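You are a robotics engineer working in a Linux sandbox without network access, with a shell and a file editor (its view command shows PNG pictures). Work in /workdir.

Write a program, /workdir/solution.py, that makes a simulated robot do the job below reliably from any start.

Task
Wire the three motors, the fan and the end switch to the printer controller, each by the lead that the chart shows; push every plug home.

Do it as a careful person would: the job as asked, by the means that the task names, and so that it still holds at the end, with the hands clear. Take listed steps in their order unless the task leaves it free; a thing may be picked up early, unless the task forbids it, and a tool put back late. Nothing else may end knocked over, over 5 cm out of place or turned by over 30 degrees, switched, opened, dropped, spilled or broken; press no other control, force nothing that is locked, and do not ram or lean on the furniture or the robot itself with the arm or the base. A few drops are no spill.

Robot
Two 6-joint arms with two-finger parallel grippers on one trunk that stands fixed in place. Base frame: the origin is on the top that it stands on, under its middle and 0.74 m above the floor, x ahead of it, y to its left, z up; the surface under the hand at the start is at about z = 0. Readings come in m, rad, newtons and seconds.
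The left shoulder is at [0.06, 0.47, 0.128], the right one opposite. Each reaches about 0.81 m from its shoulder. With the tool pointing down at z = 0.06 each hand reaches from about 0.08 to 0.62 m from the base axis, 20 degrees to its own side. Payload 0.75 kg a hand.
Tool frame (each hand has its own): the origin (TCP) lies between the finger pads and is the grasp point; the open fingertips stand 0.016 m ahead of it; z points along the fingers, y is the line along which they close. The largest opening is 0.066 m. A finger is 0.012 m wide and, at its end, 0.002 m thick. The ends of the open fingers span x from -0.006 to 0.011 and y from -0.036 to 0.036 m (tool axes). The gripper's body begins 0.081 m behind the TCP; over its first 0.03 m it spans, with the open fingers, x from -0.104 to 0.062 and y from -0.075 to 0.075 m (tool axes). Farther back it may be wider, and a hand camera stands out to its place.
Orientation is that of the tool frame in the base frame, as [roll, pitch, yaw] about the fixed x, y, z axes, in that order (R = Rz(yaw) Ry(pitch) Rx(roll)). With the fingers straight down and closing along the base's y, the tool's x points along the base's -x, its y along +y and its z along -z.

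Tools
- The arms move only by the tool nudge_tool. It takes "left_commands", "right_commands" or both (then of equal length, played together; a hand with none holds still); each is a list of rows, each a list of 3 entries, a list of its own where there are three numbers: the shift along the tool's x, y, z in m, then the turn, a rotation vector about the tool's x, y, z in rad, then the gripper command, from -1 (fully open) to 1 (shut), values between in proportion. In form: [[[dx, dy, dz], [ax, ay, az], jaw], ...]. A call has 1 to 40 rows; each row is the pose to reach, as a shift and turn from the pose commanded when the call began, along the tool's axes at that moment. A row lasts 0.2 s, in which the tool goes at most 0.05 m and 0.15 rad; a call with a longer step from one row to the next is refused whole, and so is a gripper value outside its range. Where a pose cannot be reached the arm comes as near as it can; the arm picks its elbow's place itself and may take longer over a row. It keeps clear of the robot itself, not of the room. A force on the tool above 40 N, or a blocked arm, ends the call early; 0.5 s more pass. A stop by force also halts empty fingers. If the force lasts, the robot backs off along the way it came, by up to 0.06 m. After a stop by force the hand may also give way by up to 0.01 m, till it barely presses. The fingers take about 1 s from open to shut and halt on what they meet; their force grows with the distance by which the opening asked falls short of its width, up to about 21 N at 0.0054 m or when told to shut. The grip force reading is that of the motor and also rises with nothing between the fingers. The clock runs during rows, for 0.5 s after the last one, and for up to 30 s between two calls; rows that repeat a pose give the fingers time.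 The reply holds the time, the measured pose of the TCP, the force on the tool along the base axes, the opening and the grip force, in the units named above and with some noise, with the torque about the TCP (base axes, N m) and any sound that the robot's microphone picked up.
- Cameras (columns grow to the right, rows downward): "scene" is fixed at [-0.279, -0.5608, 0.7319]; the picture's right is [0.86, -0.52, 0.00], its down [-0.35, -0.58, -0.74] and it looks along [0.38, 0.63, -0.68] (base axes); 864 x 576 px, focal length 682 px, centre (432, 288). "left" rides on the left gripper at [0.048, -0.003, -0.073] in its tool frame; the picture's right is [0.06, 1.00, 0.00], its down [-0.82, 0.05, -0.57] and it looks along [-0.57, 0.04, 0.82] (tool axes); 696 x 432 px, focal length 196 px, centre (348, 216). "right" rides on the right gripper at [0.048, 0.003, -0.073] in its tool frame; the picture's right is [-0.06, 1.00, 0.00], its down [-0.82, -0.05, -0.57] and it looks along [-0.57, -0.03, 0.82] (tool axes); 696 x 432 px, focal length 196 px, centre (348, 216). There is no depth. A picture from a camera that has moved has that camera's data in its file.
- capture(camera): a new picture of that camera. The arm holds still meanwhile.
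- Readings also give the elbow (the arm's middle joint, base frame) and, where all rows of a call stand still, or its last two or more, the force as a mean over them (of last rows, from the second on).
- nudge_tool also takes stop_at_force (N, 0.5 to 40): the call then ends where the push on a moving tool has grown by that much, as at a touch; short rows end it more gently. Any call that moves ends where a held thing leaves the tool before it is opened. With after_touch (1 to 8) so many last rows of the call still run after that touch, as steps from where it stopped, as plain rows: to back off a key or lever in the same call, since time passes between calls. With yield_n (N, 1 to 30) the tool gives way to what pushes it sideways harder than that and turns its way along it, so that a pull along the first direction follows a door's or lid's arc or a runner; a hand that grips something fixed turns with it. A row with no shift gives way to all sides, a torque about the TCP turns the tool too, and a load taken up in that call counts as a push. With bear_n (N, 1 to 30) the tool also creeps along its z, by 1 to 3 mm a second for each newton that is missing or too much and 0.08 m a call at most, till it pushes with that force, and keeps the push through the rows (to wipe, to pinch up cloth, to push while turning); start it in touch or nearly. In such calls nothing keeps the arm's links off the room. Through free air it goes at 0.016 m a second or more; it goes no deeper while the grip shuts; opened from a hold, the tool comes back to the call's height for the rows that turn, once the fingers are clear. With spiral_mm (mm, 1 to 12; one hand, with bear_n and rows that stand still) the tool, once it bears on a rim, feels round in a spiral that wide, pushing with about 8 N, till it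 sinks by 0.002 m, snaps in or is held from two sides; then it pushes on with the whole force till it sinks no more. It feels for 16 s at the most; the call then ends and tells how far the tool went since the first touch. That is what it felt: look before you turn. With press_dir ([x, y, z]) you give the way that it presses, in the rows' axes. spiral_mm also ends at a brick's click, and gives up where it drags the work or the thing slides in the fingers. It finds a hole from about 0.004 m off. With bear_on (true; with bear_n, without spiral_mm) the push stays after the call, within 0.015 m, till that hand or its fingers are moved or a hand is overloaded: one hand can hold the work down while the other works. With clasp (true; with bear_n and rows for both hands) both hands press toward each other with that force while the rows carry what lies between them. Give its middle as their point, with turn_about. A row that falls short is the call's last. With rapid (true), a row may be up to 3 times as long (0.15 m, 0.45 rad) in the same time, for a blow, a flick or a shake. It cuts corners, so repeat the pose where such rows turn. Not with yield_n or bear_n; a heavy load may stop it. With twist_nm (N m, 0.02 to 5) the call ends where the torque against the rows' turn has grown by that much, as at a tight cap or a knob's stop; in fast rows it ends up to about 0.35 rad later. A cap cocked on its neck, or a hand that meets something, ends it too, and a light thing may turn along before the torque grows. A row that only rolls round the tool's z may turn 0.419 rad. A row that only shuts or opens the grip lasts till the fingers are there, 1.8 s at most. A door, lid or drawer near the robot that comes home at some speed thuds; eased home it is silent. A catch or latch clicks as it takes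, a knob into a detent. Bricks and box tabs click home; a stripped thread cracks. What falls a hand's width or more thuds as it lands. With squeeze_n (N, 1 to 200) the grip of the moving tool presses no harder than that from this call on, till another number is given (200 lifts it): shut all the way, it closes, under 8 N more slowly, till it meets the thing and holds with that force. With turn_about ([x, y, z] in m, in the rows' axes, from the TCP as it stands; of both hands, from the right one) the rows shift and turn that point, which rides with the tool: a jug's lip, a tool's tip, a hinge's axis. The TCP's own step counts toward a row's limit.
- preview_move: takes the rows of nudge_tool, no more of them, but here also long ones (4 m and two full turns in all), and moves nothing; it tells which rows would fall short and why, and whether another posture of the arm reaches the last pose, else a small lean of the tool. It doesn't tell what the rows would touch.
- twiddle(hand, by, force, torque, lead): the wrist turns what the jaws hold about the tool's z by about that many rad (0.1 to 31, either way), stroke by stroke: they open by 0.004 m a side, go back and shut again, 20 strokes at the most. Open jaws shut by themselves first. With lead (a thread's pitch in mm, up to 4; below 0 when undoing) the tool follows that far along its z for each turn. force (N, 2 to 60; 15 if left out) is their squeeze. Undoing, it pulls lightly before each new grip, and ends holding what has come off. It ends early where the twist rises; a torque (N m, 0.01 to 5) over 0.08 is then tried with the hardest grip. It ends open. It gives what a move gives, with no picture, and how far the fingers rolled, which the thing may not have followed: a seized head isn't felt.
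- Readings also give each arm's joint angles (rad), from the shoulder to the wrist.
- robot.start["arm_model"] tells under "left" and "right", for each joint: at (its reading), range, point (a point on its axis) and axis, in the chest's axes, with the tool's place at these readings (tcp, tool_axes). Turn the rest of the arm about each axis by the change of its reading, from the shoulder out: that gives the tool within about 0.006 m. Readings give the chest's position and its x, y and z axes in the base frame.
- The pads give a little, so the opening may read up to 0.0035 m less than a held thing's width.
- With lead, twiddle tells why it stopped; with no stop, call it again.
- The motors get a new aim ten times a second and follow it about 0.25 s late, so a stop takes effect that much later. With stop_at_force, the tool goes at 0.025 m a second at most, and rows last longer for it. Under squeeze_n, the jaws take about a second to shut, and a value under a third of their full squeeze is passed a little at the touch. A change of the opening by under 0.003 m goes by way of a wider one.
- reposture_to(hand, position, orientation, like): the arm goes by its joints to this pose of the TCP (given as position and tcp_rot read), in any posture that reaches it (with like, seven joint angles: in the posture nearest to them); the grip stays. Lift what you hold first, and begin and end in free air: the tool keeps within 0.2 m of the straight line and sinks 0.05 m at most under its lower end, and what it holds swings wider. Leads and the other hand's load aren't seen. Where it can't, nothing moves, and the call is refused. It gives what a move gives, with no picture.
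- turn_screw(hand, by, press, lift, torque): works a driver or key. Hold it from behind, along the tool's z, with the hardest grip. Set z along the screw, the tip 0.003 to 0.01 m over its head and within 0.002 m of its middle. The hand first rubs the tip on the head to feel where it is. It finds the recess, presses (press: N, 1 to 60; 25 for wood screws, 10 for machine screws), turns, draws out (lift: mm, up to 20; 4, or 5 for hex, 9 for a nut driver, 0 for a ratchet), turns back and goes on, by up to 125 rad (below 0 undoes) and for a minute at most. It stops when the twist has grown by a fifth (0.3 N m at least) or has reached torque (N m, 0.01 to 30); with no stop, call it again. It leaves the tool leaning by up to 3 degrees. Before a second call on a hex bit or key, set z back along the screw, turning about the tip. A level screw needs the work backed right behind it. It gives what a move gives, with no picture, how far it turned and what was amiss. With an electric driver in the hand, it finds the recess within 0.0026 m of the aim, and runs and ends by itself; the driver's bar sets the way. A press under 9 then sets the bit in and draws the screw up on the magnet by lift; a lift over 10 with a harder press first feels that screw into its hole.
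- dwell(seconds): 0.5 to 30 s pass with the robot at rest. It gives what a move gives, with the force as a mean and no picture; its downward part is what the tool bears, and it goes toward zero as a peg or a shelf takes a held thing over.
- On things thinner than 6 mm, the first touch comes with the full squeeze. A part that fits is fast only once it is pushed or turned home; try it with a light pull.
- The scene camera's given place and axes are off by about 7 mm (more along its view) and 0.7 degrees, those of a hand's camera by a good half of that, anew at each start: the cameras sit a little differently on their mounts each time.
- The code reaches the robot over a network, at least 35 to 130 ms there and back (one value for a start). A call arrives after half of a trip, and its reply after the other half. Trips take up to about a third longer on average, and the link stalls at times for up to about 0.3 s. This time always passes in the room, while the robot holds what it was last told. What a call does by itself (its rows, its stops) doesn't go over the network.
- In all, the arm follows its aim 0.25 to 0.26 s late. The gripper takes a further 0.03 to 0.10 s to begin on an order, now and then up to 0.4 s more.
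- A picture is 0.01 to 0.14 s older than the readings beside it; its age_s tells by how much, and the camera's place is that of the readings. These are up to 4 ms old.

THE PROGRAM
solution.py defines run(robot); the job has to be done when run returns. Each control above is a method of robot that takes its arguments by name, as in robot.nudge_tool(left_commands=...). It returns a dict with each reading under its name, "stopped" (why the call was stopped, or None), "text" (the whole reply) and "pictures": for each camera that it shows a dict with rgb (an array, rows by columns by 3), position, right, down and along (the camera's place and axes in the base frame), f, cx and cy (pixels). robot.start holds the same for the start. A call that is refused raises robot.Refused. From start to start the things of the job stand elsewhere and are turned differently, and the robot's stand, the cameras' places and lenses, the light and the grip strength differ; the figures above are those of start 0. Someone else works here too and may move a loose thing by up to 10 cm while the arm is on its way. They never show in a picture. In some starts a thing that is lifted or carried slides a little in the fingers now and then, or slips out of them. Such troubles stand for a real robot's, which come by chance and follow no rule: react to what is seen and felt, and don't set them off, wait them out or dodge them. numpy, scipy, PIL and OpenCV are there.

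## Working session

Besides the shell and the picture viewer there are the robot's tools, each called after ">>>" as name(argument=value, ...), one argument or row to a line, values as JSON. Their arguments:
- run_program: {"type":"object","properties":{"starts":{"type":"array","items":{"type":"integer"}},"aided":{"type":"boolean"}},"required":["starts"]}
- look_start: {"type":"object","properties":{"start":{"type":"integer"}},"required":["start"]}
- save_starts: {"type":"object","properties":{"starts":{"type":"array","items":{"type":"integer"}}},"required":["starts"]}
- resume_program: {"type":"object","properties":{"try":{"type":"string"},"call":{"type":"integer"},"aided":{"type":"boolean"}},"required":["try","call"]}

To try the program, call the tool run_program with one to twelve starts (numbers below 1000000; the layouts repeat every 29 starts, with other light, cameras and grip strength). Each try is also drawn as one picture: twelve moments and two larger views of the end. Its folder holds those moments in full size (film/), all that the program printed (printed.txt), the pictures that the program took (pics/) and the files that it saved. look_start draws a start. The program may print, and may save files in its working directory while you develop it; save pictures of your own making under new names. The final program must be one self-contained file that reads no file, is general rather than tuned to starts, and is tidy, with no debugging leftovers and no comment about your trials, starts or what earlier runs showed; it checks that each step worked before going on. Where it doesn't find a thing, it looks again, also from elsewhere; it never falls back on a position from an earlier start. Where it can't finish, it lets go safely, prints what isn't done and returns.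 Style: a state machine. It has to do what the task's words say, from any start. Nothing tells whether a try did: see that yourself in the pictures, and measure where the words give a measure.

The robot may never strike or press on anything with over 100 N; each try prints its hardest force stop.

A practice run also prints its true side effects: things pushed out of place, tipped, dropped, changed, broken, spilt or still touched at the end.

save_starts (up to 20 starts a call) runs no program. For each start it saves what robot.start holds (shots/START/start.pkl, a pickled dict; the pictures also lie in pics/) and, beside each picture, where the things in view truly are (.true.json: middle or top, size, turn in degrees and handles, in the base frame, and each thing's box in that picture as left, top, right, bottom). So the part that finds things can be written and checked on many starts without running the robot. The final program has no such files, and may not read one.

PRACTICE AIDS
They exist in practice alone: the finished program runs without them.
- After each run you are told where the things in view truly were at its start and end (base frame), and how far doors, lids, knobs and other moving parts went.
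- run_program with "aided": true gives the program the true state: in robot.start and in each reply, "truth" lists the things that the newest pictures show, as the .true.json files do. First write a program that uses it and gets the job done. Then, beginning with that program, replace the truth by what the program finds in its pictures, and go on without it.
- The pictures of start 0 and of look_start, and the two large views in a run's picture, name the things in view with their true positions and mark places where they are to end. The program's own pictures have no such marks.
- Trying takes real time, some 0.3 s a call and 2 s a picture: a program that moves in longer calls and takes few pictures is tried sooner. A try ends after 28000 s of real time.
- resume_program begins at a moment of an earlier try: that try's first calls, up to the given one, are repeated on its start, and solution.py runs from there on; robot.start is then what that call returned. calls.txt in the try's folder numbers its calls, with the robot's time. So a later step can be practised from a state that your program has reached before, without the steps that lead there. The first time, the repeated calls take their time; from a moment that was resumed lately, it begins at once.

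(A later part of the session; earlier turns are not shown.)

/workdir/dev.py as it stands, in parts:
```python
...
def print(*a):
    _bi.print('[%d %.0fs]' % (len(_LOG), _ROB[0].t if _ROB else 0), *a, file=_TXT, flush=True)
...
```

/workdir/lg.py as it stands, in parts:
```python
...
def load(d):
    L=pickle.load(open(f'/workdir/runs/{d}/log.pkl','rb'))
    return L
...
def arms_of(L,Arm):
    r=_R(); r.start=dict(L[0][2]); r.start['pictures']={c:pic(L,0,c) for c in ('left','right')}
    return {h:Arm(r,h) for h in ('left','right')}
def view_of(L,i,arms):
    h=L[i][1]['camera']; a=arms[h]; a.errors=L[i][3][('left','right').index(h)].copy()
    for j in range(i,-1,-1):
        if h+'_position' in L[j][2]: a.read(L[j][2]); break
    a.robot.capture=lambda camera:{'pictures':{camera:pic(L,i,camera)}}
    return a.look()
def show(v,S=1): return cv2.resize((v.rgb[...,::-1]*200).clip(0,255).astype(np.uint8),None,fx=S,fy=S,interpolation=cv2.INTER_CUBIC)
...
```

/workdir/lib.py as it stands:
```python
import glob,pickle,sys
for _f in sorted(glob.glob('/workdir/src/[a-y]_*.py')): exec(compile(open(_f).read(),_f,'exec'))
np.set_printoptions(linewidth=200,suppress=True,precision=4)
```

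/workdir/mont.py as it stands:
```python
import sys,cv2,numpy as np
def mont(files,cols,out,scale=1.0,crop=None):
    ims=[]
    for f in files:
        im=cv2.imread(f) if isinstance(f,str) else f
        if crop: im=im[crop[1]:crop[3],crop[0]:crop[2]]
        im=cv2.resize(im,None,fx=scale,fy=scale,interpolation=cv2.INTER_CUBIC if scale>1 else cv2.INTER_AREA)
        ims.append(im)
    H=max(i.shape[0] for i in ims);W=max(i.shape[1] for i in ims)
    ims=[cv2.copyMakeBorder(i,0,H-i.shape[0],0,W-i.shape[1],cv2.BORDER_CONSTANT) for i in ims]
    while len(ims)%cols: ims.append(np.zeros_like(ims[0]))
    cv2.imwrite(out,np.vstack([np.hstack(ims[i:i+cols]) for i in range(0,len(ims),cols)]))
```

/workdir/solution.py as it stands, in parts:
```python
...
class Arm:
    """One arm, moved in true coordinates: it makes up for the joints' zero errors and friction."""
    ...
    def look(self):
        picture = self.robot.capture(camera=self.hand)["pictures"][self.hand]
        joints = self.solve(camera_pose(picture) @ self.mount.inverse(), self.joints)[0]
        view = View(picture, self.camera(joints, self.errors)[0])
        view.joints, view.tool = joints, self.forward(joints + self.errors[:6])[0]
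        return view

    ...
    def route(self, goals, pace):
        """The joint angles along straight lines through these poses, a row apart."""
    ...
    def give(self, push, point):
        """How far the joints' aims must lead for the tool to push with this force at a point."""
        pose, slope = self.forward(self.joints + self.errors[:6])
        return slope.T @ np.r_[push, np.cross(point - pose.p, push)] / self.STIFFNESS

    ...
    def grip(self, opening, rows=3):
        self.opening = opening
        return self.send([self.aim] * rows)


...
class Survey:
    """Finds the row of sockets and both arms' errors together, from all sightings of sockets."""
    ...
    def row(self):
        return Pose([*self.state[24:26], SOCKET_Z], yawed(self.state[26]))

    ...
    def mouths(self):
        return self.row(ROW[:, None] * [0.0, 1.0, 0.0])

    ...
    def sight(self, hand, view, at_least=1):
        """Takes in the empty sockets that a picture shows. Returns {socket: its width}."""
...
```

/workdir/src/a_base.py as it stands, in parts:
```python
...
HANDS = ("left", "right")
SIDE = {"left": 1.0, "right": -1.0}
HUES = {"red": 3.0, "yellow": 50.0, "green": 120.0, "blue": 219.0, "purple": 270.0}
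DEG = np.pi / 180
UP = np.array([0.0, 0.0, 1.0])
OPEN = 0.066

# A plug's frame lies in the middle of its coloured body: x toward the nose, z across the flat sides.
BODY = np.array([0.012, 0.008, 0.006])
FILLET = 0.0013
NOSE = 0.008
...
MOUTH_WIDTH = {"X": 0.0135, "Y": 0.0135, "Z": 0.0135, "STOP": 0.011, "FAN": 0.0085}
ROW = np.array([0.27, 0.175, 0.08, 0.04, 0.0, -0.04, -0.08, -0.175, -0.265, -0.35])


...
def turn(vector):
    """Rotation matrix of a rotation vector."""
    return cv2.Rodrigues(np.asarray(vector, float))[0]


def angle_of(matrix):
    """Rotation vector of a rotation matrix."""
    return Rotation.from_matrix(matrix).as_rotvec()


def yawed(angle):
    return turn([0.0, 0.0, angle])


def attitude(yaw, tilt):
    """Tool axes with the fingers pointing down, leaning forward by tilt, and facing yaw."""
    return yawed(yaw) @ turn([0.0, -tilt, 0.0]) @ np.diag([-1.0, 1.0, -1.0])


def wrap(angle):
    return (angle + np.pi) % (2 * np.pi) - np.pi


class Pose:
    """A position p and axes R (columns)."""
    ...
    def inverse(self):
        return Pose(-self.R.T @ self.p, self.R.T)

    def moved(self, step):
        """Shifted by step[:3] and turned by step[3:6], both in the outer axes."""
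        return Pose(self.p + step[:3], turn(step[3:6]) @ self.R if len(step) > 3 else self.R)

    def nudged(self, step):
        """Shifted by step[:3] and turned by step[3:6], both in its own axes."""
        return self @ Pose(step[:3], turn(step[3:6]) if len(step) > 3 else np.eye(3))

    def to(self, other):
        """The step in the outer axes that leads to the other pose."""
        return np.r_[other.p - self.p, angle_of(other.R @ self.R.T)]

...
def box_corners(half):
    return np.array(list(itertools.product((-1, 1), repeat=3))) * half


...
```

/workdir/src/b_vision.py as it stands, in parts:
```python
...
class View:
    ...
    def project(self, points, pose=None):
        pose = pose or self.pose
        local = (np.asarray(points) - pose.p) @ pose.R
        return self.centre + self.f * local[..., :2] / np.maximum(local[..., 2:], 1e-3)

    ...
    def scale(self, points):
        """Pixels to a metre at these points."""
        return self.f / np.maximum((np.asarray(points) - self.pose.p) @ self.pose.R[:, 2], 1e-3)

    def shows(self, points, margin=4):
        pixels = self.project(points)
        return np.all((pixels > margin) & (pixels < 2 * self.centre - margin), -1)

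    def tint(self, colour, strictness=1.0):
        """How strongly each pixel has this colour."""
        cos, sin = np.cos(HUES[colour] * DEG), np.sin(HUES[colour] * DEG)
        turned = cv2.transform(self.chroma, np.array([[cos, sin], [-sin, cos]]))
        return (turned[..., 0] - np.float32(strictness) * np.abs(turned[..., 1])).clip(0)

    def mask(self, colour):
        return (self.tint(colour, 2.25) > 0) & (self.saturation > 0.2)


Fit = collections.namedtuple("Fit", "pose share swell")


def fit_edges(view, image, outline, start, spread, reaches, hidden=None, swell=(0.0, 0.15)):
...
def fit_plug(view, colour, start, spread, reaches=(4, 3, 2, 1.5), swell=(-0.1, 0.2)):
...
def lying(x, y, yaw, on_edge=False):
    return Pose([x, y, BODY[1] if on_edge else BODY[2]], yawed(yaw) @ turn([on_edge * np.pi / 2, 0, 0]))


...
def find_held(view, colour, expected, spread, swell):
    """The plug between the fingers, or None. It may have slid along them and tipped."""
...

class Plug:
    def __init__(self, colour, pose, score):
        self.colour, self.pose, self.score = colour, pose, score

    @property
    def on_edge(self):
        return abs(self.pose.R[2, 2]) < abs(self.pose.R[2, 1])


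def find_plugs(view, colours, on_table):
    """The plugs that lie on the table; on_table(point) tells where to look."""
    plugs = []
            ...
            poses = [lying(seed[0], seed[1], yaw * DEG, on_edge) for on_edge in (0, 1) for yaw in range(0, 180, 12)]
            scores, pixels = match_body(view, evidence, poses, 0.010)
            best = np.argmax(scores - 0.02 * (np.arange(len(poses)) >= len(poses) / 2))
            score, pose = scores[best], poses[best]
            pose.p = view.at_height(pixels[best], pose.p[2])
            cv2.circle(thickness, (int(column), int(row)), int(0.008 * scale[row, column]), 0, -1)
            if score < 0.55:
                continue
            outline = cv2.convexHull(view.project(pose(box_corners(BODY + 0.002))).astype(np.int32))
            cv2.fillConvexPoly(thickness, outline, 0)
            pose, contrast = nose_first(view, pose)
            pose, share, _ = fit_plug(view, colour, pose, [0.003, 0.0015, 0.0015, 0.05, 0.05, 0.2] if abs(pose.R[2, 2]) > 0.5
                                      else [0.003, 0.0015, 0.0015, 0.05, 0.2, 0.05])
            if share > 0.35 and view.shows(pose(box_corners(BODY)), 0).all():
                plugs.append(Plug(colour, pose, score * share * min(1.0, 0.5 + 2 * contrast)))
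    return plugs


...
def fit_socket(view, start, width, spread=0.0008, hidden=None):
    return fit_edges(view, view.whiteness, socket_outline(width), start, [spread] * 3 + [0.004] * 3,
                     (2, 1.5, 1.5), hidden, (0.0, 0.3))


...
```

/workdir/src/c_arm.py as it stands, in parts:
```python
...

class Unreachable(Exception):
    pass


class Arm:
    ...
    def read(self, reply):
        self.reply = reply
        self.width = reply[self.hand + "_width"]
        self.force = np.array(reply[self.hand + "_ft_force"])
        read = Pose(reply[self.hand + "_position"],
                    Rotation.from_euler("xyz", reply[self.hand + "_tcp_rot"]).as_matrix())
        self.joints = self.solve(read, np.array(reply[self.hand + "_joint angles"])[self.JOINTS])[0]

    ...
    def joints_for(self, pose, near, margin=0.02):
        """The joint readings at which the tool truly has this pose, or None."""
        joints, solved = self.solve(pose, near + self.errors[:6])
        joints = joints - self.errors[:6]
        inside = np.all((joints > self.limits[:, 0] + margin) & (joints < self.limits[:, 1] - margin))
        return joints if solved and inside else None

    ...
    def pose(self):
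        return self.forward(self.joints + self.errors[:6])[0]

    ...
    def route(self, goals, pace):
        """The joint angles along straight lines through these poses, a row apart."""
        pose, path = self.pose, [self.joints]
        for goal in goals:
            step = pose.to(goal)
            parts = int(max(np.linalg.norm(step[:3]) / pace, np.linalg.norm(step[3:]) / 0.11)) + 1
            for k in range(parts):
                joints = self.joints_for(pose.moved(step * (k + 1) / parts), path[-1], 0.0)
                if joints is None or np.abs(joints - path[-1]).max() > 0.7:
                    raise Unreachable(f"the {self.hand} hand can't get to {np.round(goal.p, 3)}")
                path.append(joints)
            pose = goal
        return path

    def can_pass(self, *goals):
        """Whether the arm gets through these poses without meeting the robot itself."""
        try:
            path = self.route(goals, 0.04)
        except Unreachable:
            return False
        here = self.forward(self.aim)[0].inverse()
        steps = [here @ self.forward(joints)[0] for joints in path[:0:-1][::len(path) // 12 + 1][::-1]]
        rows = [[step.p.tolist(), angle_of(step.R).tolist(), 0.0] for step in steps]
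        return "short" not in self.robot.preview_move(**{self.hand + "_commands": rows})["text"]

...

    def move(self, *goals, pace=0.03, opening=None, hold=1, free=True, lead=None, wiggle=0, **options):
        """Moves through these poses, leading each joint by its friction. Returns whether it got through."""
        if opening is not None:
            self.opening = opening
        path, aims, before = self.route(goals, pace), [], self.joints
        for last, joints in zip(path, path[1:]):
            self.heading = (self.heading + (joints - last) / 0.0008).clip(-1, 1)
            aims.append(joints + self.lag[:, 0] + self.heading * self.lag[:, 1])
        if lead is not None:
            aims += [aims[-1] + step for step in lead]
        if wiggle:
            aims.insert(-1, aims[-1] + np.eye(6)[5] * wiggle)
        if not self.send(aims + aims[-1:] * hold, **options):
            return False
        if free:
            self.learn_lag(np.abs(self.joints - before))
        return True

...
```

View /workdir/start0/pics/000_scene.png

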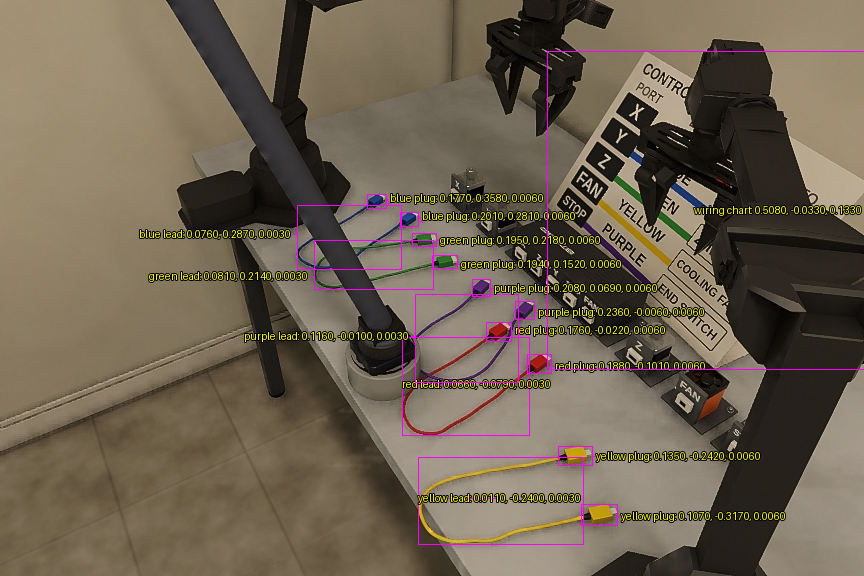

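View /workdir/runs/009_start6/film.png

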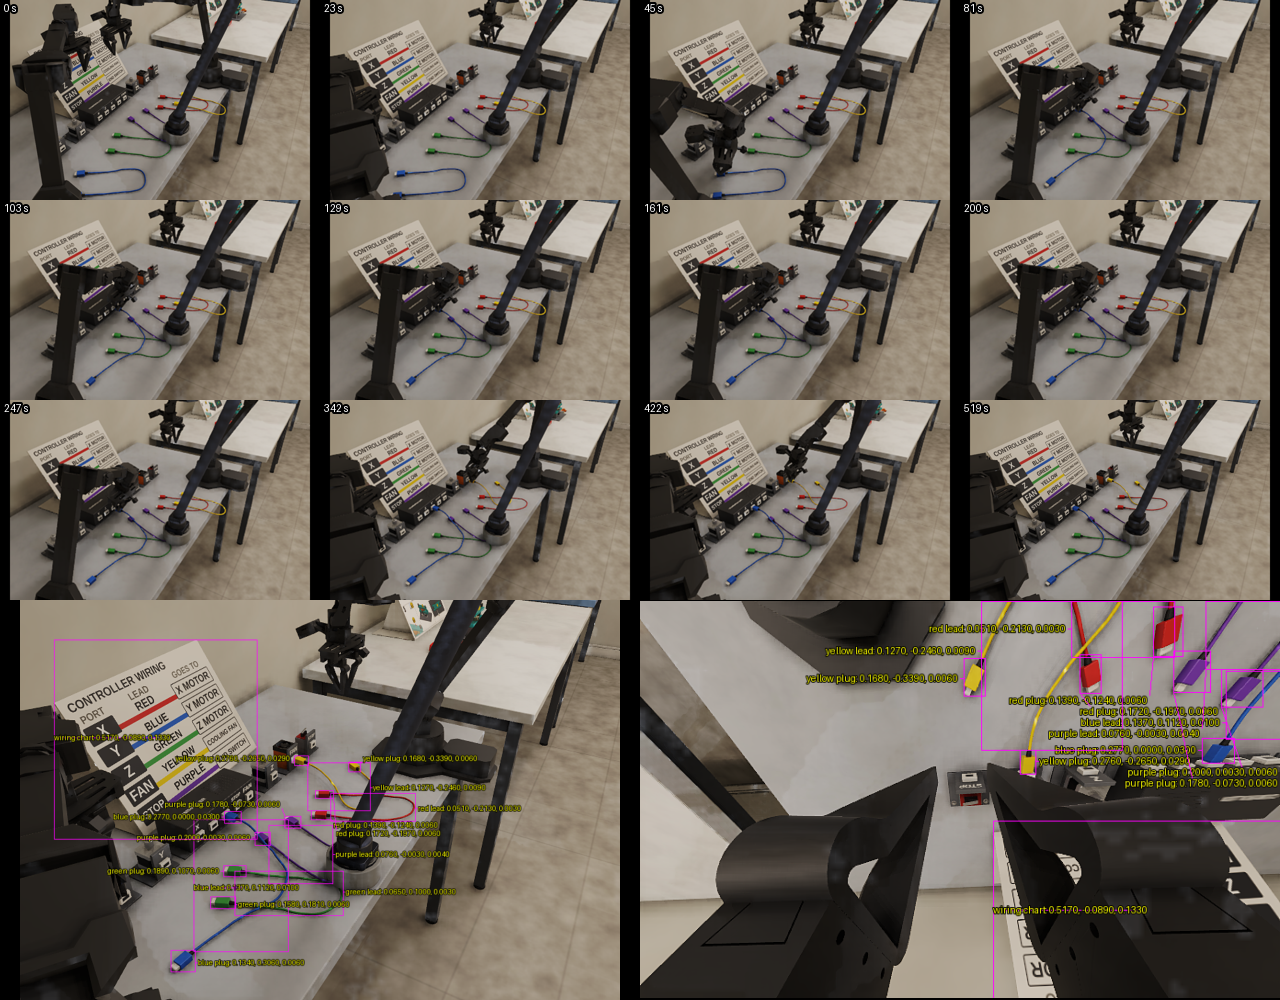

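```bash
cd /workdir && ls v | head -50; cat shots/0/pics/000_scene.true.json | head -c 3500; echo; cat runs/009_start6/notes.txt | grep -v '] T ' | head -70
```

```text
a.png
b.png
{"time_s": 0.0, "things": [{"name": "red lead", "centre": [0.066, -0.079, 0.003], "corners": [[-0.008, -0.067, 0.002], [-0.001, -0.119, 0.002], [0.17, -0.104, 0.006], [0.158, -0.025, 0.006]], "top_z": 0.006, "box": [402, 337, 529, 435]}, {"name": "red plug", "centre": [0.176, -0.022, 0.006], "size": [0.016, 0.012, 0.041], "yaw": -81.0, "tilt": 90, "foot_top_z": [0.0, 0.012], "box": [486, 322, 511, 341]}, {"name": "red plug", "centre": [0.188, -0.101, 0.006], "size": [0.016, 0.012, 0.041], "yaw": -81.0, "tilt": 90, "foot_top_z": [0.0, 0.012], "box": [527, 354, 551, 373]}, {"name": "blue lead", "centre": [0.076, 0.287, 0.003], "corners": [[0.001, 0.3, 0.003], [0.016, 0.241, 0.006], [0.183, 0.276, 0.006], [0.16, 0.352, 0.006]], "top_z": 0.006, "box": [297, 205, 401, 269]}, {"name": "blue plug", "centre": [0.177, 0.358, 0.006], "size": [0.016, 0.012, 0.041], "yaw": -73.0, "tilt": 90, "foot_top_z": [0.0, 0.012], "box": [367, 194, 386, 208]}, {"name": "blue plug", "centre": [0.201, 0.281, 0.006], "size": [0.016, 0.012, 0.041], "yaw": -74.0, "tilt": 90, "foot_top_z": [0.0, 0.012], "box": [400, 212, 418, 226]}, {"name": "green lead", "centre": [0.081, 0.214, 0.003], "corners": [[0.005, 0.202, 0.002], [0.176, 0.156, 0.006], [0.177, 0.224, 0.006], [0.022, 0.259, 0.003]], "top_z": 0.006, "box": [314, 240, 433, 289]}, {"name": "green plug", "centre": [0.195, 0.218, 0.006], "size": [0.016, 0.012, 0.041], "yaw": -110.0, "tilt": 90, "foot_top_z": [0.0, 0.012], "box": [412, 233, 436, 246]}, {"name": "green plug", "centre": [0.194, 0.152, 0.006], "size": [0.016, 0.012, 0.041], "yaw": -104.0, "tilt": 90, "foot_top_z":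 [0.0, 0.012], "box": [432, 255, 457, 268]}, {"name": "yellow lead", "centre": [0.011, -0.24, 0.003], "corners": [[-0.065, -0.242, 0.002], [0.09, -0.311, 0.006], [0.117, -0.236, 0.006], [-0.05, -0.19, 0.002]], "top_z": 0.006, "box": [418, 457, 583, 544]}, {"name": "yellow plug", "centre": [0.135, -0.242, 0.006], "size": [0.016, 0.012, 0.041], "yaw": -110.0, "tilt": 90, "foot_top_z": [0.0, 0.012], "box": [558, 446, 592, 465]}, {"name": "yellow plug", "centre": [0.107, -0.317, 0.006], "size": [0.016, 0.012, 0.041], "yaw": -110.0, "tilt": 90, "foot_top_z": [0.0, 0.012], "box": [581, 504, 617, 525]}, {"name": "purple lead", "centre": [0.116, -0.01, 0.003], "corners": [[0.046, 0.005, 0.004], [0.077, -0.066, 0.004], [0.219, -0.013, 0.006], [0.191, 0.062, 0.006]], "top_z": 0.006, "box": [415, 294, 518, 382]}, {"name": "purple plug", "centre": [0.208, 0.069, 0.006], "size": [0.016, 0.012, 0.041], "yaw": -69.0, "tilt": 90, "foot_top_z": [0.0, 0.012], "box": [472, 279, 490, 296]}, {"name": "purple plug", "centre": [0.236, -0.006, 0.006], "size": [0.016, 0.012, 0.041], "yaw": -69.0, "tilt": 90, "foot_top_z": [0.0, 0.012], "box": [515, 301, 534, 319]}, {"name": "wiring chart", "centre": [0.508, -0.033, 0.133], "size": [0.42, 0.193, 0.265], "yaw": -96.0, "tilt": 0, "foot_top_z": [0.0, 0.265], "box": [547, 51, 864, 369]}]}
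[28 43s] plug 20 [0.1776 0.3046 0.0053] 37.83987153278881 0.8449819304698096
[29 45s]  err [-0.8414 -0.2296 -0.4993 -4.6466  2.6803  0.6587] [ 0.3 -1.1  3.1]
[30 46s]  err [-0.3656  0.1638  0.3904 -0.0338  1.9477 -4.3042] [-0.6 -0.7  3.5]
[31 46s]  err [-0.2804 -0.0353 -0.4184 -0.9264  0.1458 -6.9634] [-0.2 -1.3  4. ]
[33 48s] width 0.0149 [-0.5 -0.1  5.3]
[33 48s] held [ 2.3271 -0.5273 13.2732] [0.428  0.1083 0.6123] 0.9999999610159235 -0.36120846239360416
[35 53s]  at [-18.4729   1.178   -2.7578]
[36 53s] held [ 2.5288 -0.604  12.9609] [0.4866 1.2197 0.4586] 0.9886493509474182 -0.3555006233776478
[36 53s] socket [-0.221  -0.0615  0.1967  0.3551 -0.0027 -0.0342] 0.9999999732191767 -0.14668109165828783
[237 267s] held [ 2.5054 -0.5868 13.0174] [0.5046 1.3361 0.2357] 0.9874958695390823 -0.3622735996227205
[238 268s]  push 4 [ 1.4264 -0.6593  0.1477] [-5.5  0.5  2.4]
[239 270s]  push 7 [ 1.559  -0.4315 -0.0285] [-8.1  0.7  5.8]
[240 271s]  push 10 [ 3.7153  0.3062 -0.1566] [-11.5   4.9   1.7]
[241 272s]    << nudge_tool ['heard: snap']
[241 272s]  push 13 [7.4975 0.5115 0.0192] [-14.9   5.2   2.3]
[242 272s] [([0.134, 0.306, 0.006], 83.0, 90), ([0.277, 0.0, 0.03], 0.0, 91)] [0.2894 0.002  0.0302]
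[243 273s]  relaxed [7.4966 0.156  0.1218] [ 0.4 -0.5 -1.2]
[246 276s] [([0.134, 0.306, 0.006], 83.0, 90), ([0.277, 0.0, 0.03], 0.0, 91)] [0.2894 0.002  0.0302]
[250 283s] plug 20 [ 0.0925 -0.1826  0.0052] 10.103041770635423 0.8474647030037814
[251 285s]  err [-0.5376 -0.3783  0.5587  0.7302  7.0475 -1.1288] [-0.3  0.7  2.9]
[252 286s]  err [-0.6376  0.0416 -0.6194  1.2697  4.8605 -0.7731] [-0.1  0.4  3.3]
[253 287s]  err [ 0.1085 -1.2359  0.057  -2.4508  0.1175 -3.1818] [-1.   1.5  3.5]
[255 288s] width 0.0147 [-0.3  2.6  3.2]
[255 288s] held [ 3.4333 -0.4085 12.6404] [ 0.1061 -0.0853  0.1711] 0.999999961525099 -0.6531853420093092
[257 293s]  at [-19.0428   0.8738  -0.0484]
[258 293s] held [ 3.3181 -0.4418 12.8043] [0.1704 0.065  0.1938] 0.9999999615195321 -0.655333467582113
[258 293s] socket [-0.2903  0.3198 -0.0736 -0.2144 -0.3004 -0.0604] 0.9999999717943037 -0.09844562175346241
[459 507s] held [ 3.3774 -0.4598 12.5384] [ 0.2003 -2.485   0.0278] 0.9999999608423803 -0.6511528290130202
[460 509s]  push 4 [0.8478 0.4237 0.0293] [-8.6 -2.5  0.9]
[461 510s]  push 7 [ 1.6702  0.3072 -0.0633] [-10.   -1.9  -1.7]
[462 511s]  push 10 [ 2.7628  0.1288 -0.1145] [-12.3  -0.9  -2. ]
[463 512s]  push 13 [ 4.488  -0.2374  0.2514] [-13.4  -0.5  -2.1]
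[464 513s]    << nudge_tool ['heard: snap']
[464 513s]  push 16 [ 6.519  -0.1307  0.0998] [-17.6  -0.4  -5.5]
[465 513s] [([0.276, -0.265, 0.029], 0.0, 94), ([0.168, -0.339, 0.006], -29.0, 90)] [ 0.293  -0.2626  0.0299]
[466 514s]  relaxed [ 6.5411 -0.632   0.0997] [ 1.8  2.3 -4.3]
[469 517s] [([0.276, -0.265, 0.029], 0.0, 94), ([0.168, -0.339, 0.006], -29.0, 90)] [ 0.293  -0.2626  0.0299]
[470 519s] cpu 13.448562084999999
```

```bash
cd /workdir && cat > t1.py <<'E'
from lib import *
from lg import *
import mont
ims=[]
for d in ('009_start0','009_start1','009_start6','009_start9'):
    L=load(d); arms=arms_of(L,Arm)
    I=[i for i,l in enumerate(L) if l[0]=='capture']
    ims.append(show(view_of(L,I[0],arms))[::-1,::-1])
mont.mont(ims,2,'v/a.png')
a=arms['left']; a.errors[:]=0; print(a.limits)
q0=a.joints_for(Pose([.22,.1,.1],attitude(0,0)),np.array(a.zero))
for x in (.12,.18,.24):
  for yaw in (-90,0,60):
    out=[]
    for tilt in (-10,0,10,20,30):
        q=q0; last=None
        for k in range(1,7): q=a.joints_for(Pose([x,.1,.065],attitude(yaw*DEG*k/6,tilt*DEG)),q)
        for y in np.arange(.1,-.3,-.005):
            q=a.joints_for(Pose([x,y,.065],attitude(yaw*DEG,tilt*DEG)),q)
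            if q is None: break
            last=y
        out.append(round(last,3))
    print(x,yaw,out)
print([l[2]['text'] for l in L if l[0]=='preview_move'][:2])
E
OMP_NUM_THREADS=1 python t1.py
```

```text
[[-3.0543  3.0543]
 [-1.8151  1.2217]
 [ 0.0349  3.1067]
 [-3.0543  3.0543]
 [-1.8326  2.1991]
 [-3.0543  3.0543]]
0.12 -90 [np.float64(-0.08), np.float64(-0.115), np.float64(-0.15), np.float64(-0.185), np.float64(-0.22)]
0.12 0 [np.float64(-0.11), np.float64(-0.115), np.float64(-0.12), np.float64(-0.12), np.float64(-0.12)]
0.12 60 [np.float64(-0.145), np.float64(-0.115), np.float64(-0.085), np.float64(-0.06), np.float64(-0.035)]
0.18 -90 [np.float64(-0.07), np.float64(-0.105), np.float64(-0.14), np.float64(-0.175), np.float64(-0.21)]
0.18 0 [np.float64(-0.1), np.float64(-0.105), np.float64(-0.11), np.float64(-0.12), np.float64(-0.125)]
0.18 60 [np.float64(-0.13), np.float64(-0.105), np.float64(-0.08), np.float64(-0.055), np.float64(-0.035)]
0.24 -90 [np.float64(-0.055), np.float64(-0.09), np.float64(-0.125), np.float64(-0.16), np.float64(-0.195)]
0.24 0 [np.float64(-0.08), np.float64(-0.09), np.float64(-0.1), np.float64(-0.11), np.float64(-0.12)]
0.24 60 [np.float64(-0.115), np.float64(-0.09), np.float64(-0.065), np.float64(-0.045), np.float64(-0.02)]
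['every row is in reach', 'every row is in reach']
```

View /workdir/v/a.png

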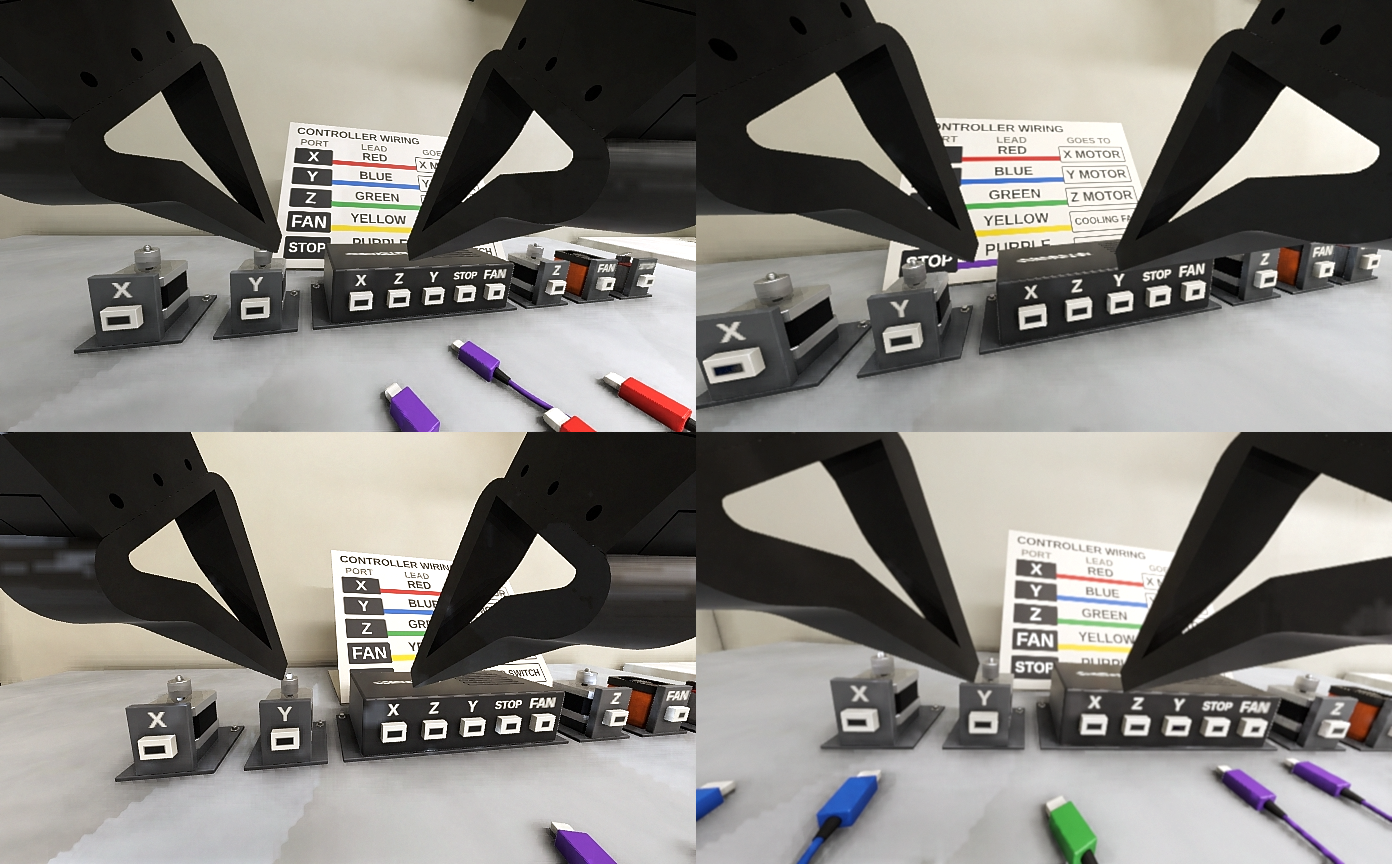

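```bash
cd /workdir && python - <<'E'
import re
s=open('src/c_arm.py').read()
s=s.replace('''class Unreachable(Exception):
    pass
''','''class Setback(Exception):
    """A step didn't work."""
''').replace("raise Unreachable(","raise Setback(").replace("except Unreachable:","except Setback:")
s=s.replace(", lead=None, wiggle=0, **options",", lead=None, **options").replace('''        if wiggle:
            aims.insert(-1, aims[-1] + np.eye(6)[5] * wiggle)
''','')
s=s.replace('''    def can_pass(self, *goals):''','''    def bearing(self, point):
        """The direction from the shoulder to a point."""
        return np.arctan2(*(point - self.pivots[0])[1::-1])

    def facing(self, pose):
        """The tool's yaw, counted the way that the wrist can turn."""
        bearing = self.bearing(pose.p)
        return bearing + wrap(np.arctan2(-pose.R[0, 1], pose.R[1, 1]) - bearing)

    def reaches(self, pose, spare=0.025):
        """Whether the hand can take this pose with some room left in the joints."""
        bearing = self.bearing(pose.p)
        side = SIDE[self.hand]
        near = np.array([-side * bearing, 0.3, 1.2, 0.0, 1.6, side * (self.facing(pose) - bearing)])
        joints = self.joints_for(pose, near, 0.1)
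        return joints is not None and self.joints_for(pose.moved(spare * yawed(bearing)[:, 0]), joints) is not None

    def way(self, goal, height, start=None):
        """The poses that lead to a goal at this height or above, whichever way the wrist can turn."""
        start, end = (Pose([*pose.p[:2], max(pose.p[2], height)], pose.R) for pose in (start or self.pose, goal))
        first, last = self.facing(start), self.facing(end)
        lean = yawed(-first) @ start.R
        change = angle_of(yawed(-last) @ end.R @ lean.T)
        poses = []
        for part in np.linspace(0, 1, int(max(abs(last - first) / 0.6, np.linalg.norm(end.p - start.p) / 0.1)) + 2):
            point = start.p + part * (end.p - start.p)
            point[0] += max(0.2 - point[0], 0.0) * min(1.0, 5 * part, 5 - 5 * part) * (np.linalg.norm(end.p - start.p) > 0.15)
            poses.append(Pose(point, yawed(first + part * (last - first)) @ turn(part * change) @ lean))
        return poses + [goal]

    def can_pass(self, *goals):''')
open('src/c_arm.py','w').write(s)
E
cat > t1.py <<'E'
from lib import *
from lg import *
L=load('009_start0'); arms=arms_of(L,Arm)
for h,a in arms.items():
    a.errors[:]=0; s=SIDE[h]
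    for p,yaw in (([.22,.1,.065],0),([.22,.1,.065],60),([.22,.1,.065],-100),([.4,.55,.065],0),([.15,-.05,.02],-30),([.2,.35,.02],0)):
        P=Pose([p[0],s*p[1],p[2]],attitude(s*yaw*DEG,20*DEG)); b=a.bearing(P.p)
        q=a.joints_for(P,np.array([-s*b,.3,1.2,0,1.6,s*(a.facing(P)-b)]))
        print(h,p,yaw,q,-s*b,s*(a.facing(P)-b),a.reaches(P))
E
OMP_NUM_THREADS=1 python t1.py
```

```text
left [0.22, 0.1, 0.065] 0 [ 1.3275  0.2228  1.8901 -0.4097  0.9818  1.5481] 1.1623413488389662 1.1623413488389662 True
left [0.22, 0.1, 0.065] 60 [ 1.2854  0.4137  1.5911 -0.2539  1.3882  2.4094] 1.1623413488389662 2.2095389000355636 True
left [0.22, 0.1, 0.065] -100 [ 1.0545  0.1299  2.024   0.3278  0.7421 -0.9074] 1.1623413488389662 -0.5829879031553631 True
left [0.4, 0.55, 0.065] 0 [-0.2855 -0.0576  2.265   0.1699  0.6058 -0.4106] -0.2306221238239902 -0.23062212382399006 True
left [0.15, -0.05, 0.02] -30 [ 1.5071  0.6007  1.434  -0.3594  0.9401  1.1714] 1.3991063186332027 0.875507543034904 True
left [0.2, 0.35, 0.02] 0 [ 1.0311 -0.4092  2.7997 -0.5183  0.6321  1.4334] 0.7084733445053004 0.7084733445053004 True
right [0.22, 0.1, 0.065] 0 [ 1.3278  0.2221  1.8916 -0.41    0.9813  1.5495] 1.162953287387435 1.162953287387435 True
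right [0.22, 0.1, 0.065] 60 [ 1.2855  0.4131  1.5925 -0.2539  1.3875  2.4104] 1.162953287387435 2.210150838584033 True
right [0.22, 0.1, 0.065] -100 [ 1.0542  0.1291  2.0253  0.3275  0.7415 -0.9069] 1.162953287387435 -0.5823759646068947 True
right [0.4, 0.55, 0.065] 0 [-0.2876 -0.0582  2.2659  0.1704  0.6057 -0.4122] -0.23155982889612284 -0.2315598288961227 True
right [0.15, -0.05, 0.02] -30 [ 1.5073  0.5999  1.4357 -0.3599  0.9394  1.1728] 1.3997282217212434 0.8761294461229445 True
right [0.2, 0.35, 0.02] 0 [ 1.0324 -0.4104  2.801  -0.5187  0.6325  1.4357] 0.7087792268780999 0.7087792268781001 True
```

```bash
cd /workdir && python - <<'E'
s=open('src/a_base.py').read()
s=s.replace('''ROW = np.array([0.27, 0.175, 0.08, 0.04, 0.0, -0.04, -0.08, -0.175, -0.265, -0.35])
''','''
# The row of sockets from left to right: name, the port that it belongs to, and its place along the row.
SOCKETS = [("X motor", "X", 0.27), ("Y motor", "Y", 0.175), ("X port", "X", 0.08), ("Z port", "Z", 0.04),
           ("Y port", "Y", 0.0), ("STOP port", "STOP", -0.04), ("FAN port", "FAN", -0.08),
           ("Z motor", "Z", -0.175), ("fan", "FAN", -0.265), ("end switch", "STOP", -0.35)]
ROW = np.array([place for _, _, place in SOCKETS])
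CHART_ROWS = ("X", "Y", "Z", "FAN", "STOP")
''')
open('src/a_base.py','w').write(s)
s=open('src/b_vision.py').read()
s=s.replace('''    def mask(self, colour):
        return (self.tint(colour, 2.25) > 0) & (self.saturation > 0.2)
''','''    def mask(self, colour):
        return (self.tint(colour, 2.25) > 0) & (self.saturation > 0.2)

    def outline(self, points):
        """The pixel polygon round these points."""
        return cv2.convexHull(self.project(points).clip(-999, 1999).astype(np.int32))
''')
s=s.replace('''class Plug:
    def __init__(self, colour, pose, score):
        self.colour, self.pose, self.score = colour, pose, score
''','''class Plug:
    """A loose plug: how well it was seen, and whether another lead lies over it."""

    def __init__(self, view, colour, pose, score):
        self.colour, self.pose, self.score = colour, pose, score
        self.quality = score * np.sqrt(view.scale(pose.p))
        inside = cv2.fillConvexPoly(np.zeros(view.brightest.shape, np.uint8),
                                    view.outline(pose(box_corners(BODY - 0.002))), 1) > 0
        foreign = (view.saturation > 0.3) & (view.tint(colour, 1.5) == 0)
        self.covered = foreign[inside].mean() > 0.04
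''')
s=s.replace('''            outline = cv2.convexHull(view.project(pose(box_corners(BODY + 0.002))).astype(np.int32))
            cv2.fillConvexPoly(thickness, outline, 0)
''','''            cv2.fillConvexPoly(thickness, view.outline(pose(box_corners(BODY + 0.002))), 0)
''')
s=s.replace('''            pose, share, _ = fit_plug(view, colour, pose, [0.003, 0.0015, 0.0015, 0.05, 0.05, 0.2] if abs(pose.R[2, 2]) > 0.5
                                      else [0.003, 0.0015, 0.0015, 0.05, 0.2, 0.05])
''','''            turns = [0.08, 0.08, 0.2] if abs(pose.R[2, 2]) > 0.5 else [0.08, 0.2, 0.08]
            pose, share, _ = fit_plug(view, colour, pose, [0.003, 0.0015, 0.0015] + turns, swell=SWELL)
''')
s=s.replace("plugs.append(Plug(colour, pose,","plugs.append(Plug(view, colour, pose,")
s=s.replace('''Fit = collections.namedtuple("Fit", "pose share swell")
''','''Fit = collections.namedtuple("Fit", "pose share swell")
SWELL = (-0.3, 0.12)
''')
s+='''

# ---------------------------------------------------------------- chart

def read_chart(view, distance):
    """The colours of the chart's bars from top to bottom, or None. It stands about this far ahead."""
    heights = {}
    for colour in HUES:
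        count, labels = cv2.connectedComponents(view.mask(colour).astype(np.uint8))
        bars = []
        for k in np.flatnonzero(np.bincount(labels.ravel())[1:] >= 20) + 1:
            rays = view.rays(np.argwhere(labels == k)[:, ::-1] + 0.5)
            if rays[:, 0].min() > 0:
                _, y, z = (view.pose.p + rays * (distance - view.pose.p[0]) / rays[:, :1]).T
                if y.std() > max(3 * z.std(), 0.008) and z.mean() > -0.05:
                    bars.append((y.std(), z.mean()))
        if not bars:
            return None
        heights[colour] = max(bars)[1]
    colours = sorted(heights, key=heights.get, reverse=True)
    gaps = -np.diff([heights[colour] for colour in colours])
    return colours if gaps.min() > 0.35 * gaps.max() else None
'''
open('src/b_vision.py','w').write(s)
E
cat > src/d_table.py <<'E'


# ---------------------------------------------------------------- the table

def patch(xs, ys):
    return np.array([[x, y, 0.0] for x in xs for y in ys])


class Table:
    """The cables and the plugs on the table, as the hand cameras last saw them."""

    CELL, CORNER, CELLS = 0.002, np.array([-0.08, -0.68]), (350, 680)
    PLUG = patch(np.arange(-0.020, 0.0201, 0.002), np.arange(-0.007, 0.0071, 0.002))
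    FINGERS = patch(np.arange(-0.007, 0.0071, 0.002), [-0.015, -0.013, -0.011, 0.011, 0.013, 0.015])

    def __init__(self, survey):
        self.survey = survey
        cells = np.moveaxis(np.indices(self.CELLS), 0, -1)
        self.points = np.dstack([self.CORNER + cells * self.CELL, np.full(self.CELLS, 0.003)])
        self.cables = np.zeros(self.CELLS, np.uint8)
        self.seated = {}
        self.forget()

    def forget(self):
        """Marks all that was seen as out of date."""
        self.detail, self.plugs = np.zeros(self.CELLS), []

    def cells(self, points):
        cells = np.rint((points[..., :2] - self.CORNER) / self.CELL).astype(int).clip(0, np.array(self.CELLS) - 1)
        return cells[..., 0], cells[..., 1]

    def among_devices(self, points):
        x, y = np.moveaxis(self.survey.row.inverse()(points)[..., :2], -1, 0)
        return (x > -0.002) & (y > ROW[-1] - 0.045) & (y < ROW[0] + 0.045)

    def open_ground(self, points):
        """Whether these places lie on the table, and not where the devices or the chart stand."""
        x, y = points[..., 0], np.abs(points[..., 1])
        return (x > -0.08) & (x < 0.62) & (y < 0.68) & ~((x > 0.37) & (y < 0.38)) & ~self.among_devices(points)

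    def clears(self, pose):
        """Whether a hand in this pose stays clear of the devices and of the chart."""
        hull = pose(HAND_HULL)
        x, y, z = hull.T
        chart = (x > 0.38 + 0.6 * z) & (np.abs(y) < 0.36) & (z < 0.29)
        return not np.any(chart | (self.among_devices(hull) & (z < 0.09)))

    def home(self, index):
        """The pose of a plug that is home in this socket."""
        return self.survey.socket(index).nudged([-BODY[0], 0.0, 0.0])

    def note(self, view):
        """Takes in a picture. Returns the loose plugs that it shows."""
        def is_seated(plug):
            return any(np.linalg.norm(view.project(self.home(index).p) - view.project(plug.pose.p))
                       < 0.018 * view.scale(plug.pose.p)
                       for index, colour in self.seated.items() if colour == plug.colour)

        found = [plug for plug in find_plugs(view, HUES, self.open_ground) if not is_seated(plug)]
        labels = np.where(view.brightest < 0.25, np.nan, 0.0).astype(np.float32)
        for number, colour in enumerate(HUES, 1):
            mask = (view.mask(colour) & (view.brightest > 0.1)).astype(np.uint8)
            for plug in found:
                if plug.colour == colour:
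                    cv2.fillConvexPoly(mask, view.outline(plug.pose(box_corners(BODY + 0.0025))), 0)
            labels[mask > 0] = number
        pixels = (view.project(self.points) - 0.5).clip(-9, 999).astype(np.float32)
        seen = cv2.remap(labels, pixels, None, cv2.INTER_NEAREST, borderValue=np.nan)
        detail = view.pose.p[2] / ((self.points - view.pose.p) ** 2).sum(-1)
        better = ~np.isnan(seen) & (detail > 0.9 * self.detail) & (detail > 0.8)
        self.cables[better] = (seen * self.open_ground(self.points))[better]
        self.detail[better] = detail[better]
        for plug in found:
            same = [other for other in self.plugs
                    if other.colour == plug.colour and np.linalg.norm(other.pose.p - plug.pose.p) < 0.015]
            if all(other.quality < 1.1 * plug.quality for other in same):
                self.plugs = [other for other in self.plugs if other not in same] + [plug]
        return found

    def cable(self, colour):
        return self.cables == list(HUES).index(colour) + 1

    def loose(self, colour):
        """The loose plugs of a colour, the best seen first."""
        return sorted((plug for plug in self.plugs if plug.colour == colour), key=lambda plug: -plug.score)

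    def solids(self, but=None):
        """The cells that plugs take up."""
        taken = np.zeros(self.CELLS, bool)
        for plug in self.plugs:
            if but is None or plug.colour != but.colour or np.linalg.norm(plug.pose.p - but.pose.p) > 0.015:
                taken[self.cells(lying(*plug.pose.p[:2], plug.pose.yaw)(self.PLUG))] = True
        for index in self.seated:
            taken[self.cells(self.home(index).nudged([-0.015, 0.0, 0.0])(self.PLUG * [2, 1, 1]))] = True
        return taken

    def room(self, taken):
        """For each cell, how far the nearest taken one is."""
        return cv2.distanceTransform((~taken).astype(np.uint8), cv2.DIST_L2, 5) * self.CELL

    def finger_room(self, plug):
        """Where along a plug the fingers fit and whether they must stay above cables there, or None."""
        solids, choices = self.solids(plug), []
        for shift in (0.0, -0.004, 0.003):
            cells = self.cells(lying(*plug.pose.p[:2], plug.pose.yaw)(self.FINGERS + [shift, 0.0, 0.0]))
            if not solids[cells].any():
                choices.append((np.count_nonzero(self.cables[cells]) > 1, abs(shift), shift))
        if plug.covered or not choices:
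            return None
        high, _, shift = min(choices)
        return shift, high

    def cable_holds(self, colour, cost):
        """Places where the fingers fit round a lead's cable, as (point, direction), the cheapest first."""
        own = self.cable(colour)
        points = self.points[own]
        room = self.room(self.solids() | ((self.cables > 0) & ~own))[own]
        for k in np.argsort(cost(points) + 8 * (0.016 - room).clip(0))[:400:2]:
            near = points[np.linalg.norm(points - points[k], axis=1) < 0.012]
            if room[k] > 0.008 and len(near) > 10:
                spread, axes = np.linalg.eigh(np.cov(near[:, :2].T))
                if spread[0] < 0.002 ** 2 and spread[1] > 0.005 ** 2:
                    yield near.mean(0), np.arctan2(axes[1, 1], axes[0, 1])

    def free_places(self, colour, middle):
        """Poses for a plug with room round it, the best first."""
        own = self.cable(colour)
        fixed = ~self.open_ground(self.points) | (np.linalg.norm(self.points, axis=-1) < 0.075)
        room = np.minimum(self.room(self.solids() | fixed | ((self.cables > 0) & ~own)), self.room(own) + 0.008)
        places = patch(np.arange(-0.08, 0.081, 0.008), np.arange(-0.16, 0.161, 0.008)) + [*middle, 0.0]
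        shape = np.vstack([patch([-0.02, 0.018], [0.0]), patch([-0.007, 0.007], [-0.01, 0.0, 0.01])])
        yaws = np.array([0, 25, -25, 50, -50]) * DEG
        costs = [np.linalg.norm(places[:, :2] - middle, axis=1) + 0.03 * abs(yaw)
                 - 12 * room[self.cells(places[:, None] + shape @ yawed(yaw).T)].min(1).clip(0, 0.018) for yaw in yaws]
        for k in np.argsort(np.ravel(costs))[:1500]:
            yield lying(*places[k % len(places), :2], yaws[k // len(places)])
E
cat > src/e_task.py <<'E'


# ---------------------------------------------------------------- the job

CRUISE = 0.10
TETHER = 0.33
HOVER = 0.045 * UP

# Hand poses as (x, y to the hand's own side, z, yaw to its own side, tilt), angles in degrees.
PARK = (0.22, 0.36, 0.2, 0, -8)
SURVEY_POSES = [(0.22, 0.13, 0.12, -12, 45), (0.25, 0.0, 0.09, 40, 45), (0.24, -0.01, 0.15, 20, 30),
                (0.16, 0.1, 0.08, -40, 0), (0.22, 0.22, 0.08, 10, 20)]
CHART_POSES = [(0.25, 0.02, 0.2, 0, 55), (0.27, 0.12, 0.22, -10, 60), (0.26, -0.04, 0.24, -10, 40)]
SCAN_POSES = [(0.22, 0.15, 0.2, 0, -8), (0.24, 0.36, 0.2, 0, -8), (0.44, 0.52, 0.22, 0, -12),
              (0.25, 0.02, 0.16, 0, -5), (0.2, 0.2, 0.2, 0, -35), (0.25, 0.25, 0.12, 0, 5)]


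def hand_pose(hand, x, y, z, yaw, tilt):
    return Pose([x, SIDE[hand] * y, z], attitude(SIDE[hand] * yaw * DEG, tilt * DEG))


def body_grasp(plug, tilt, backward=False, shift=0.0, high=False):
    """The tool's pose for holding a plug that lies at this pose."""
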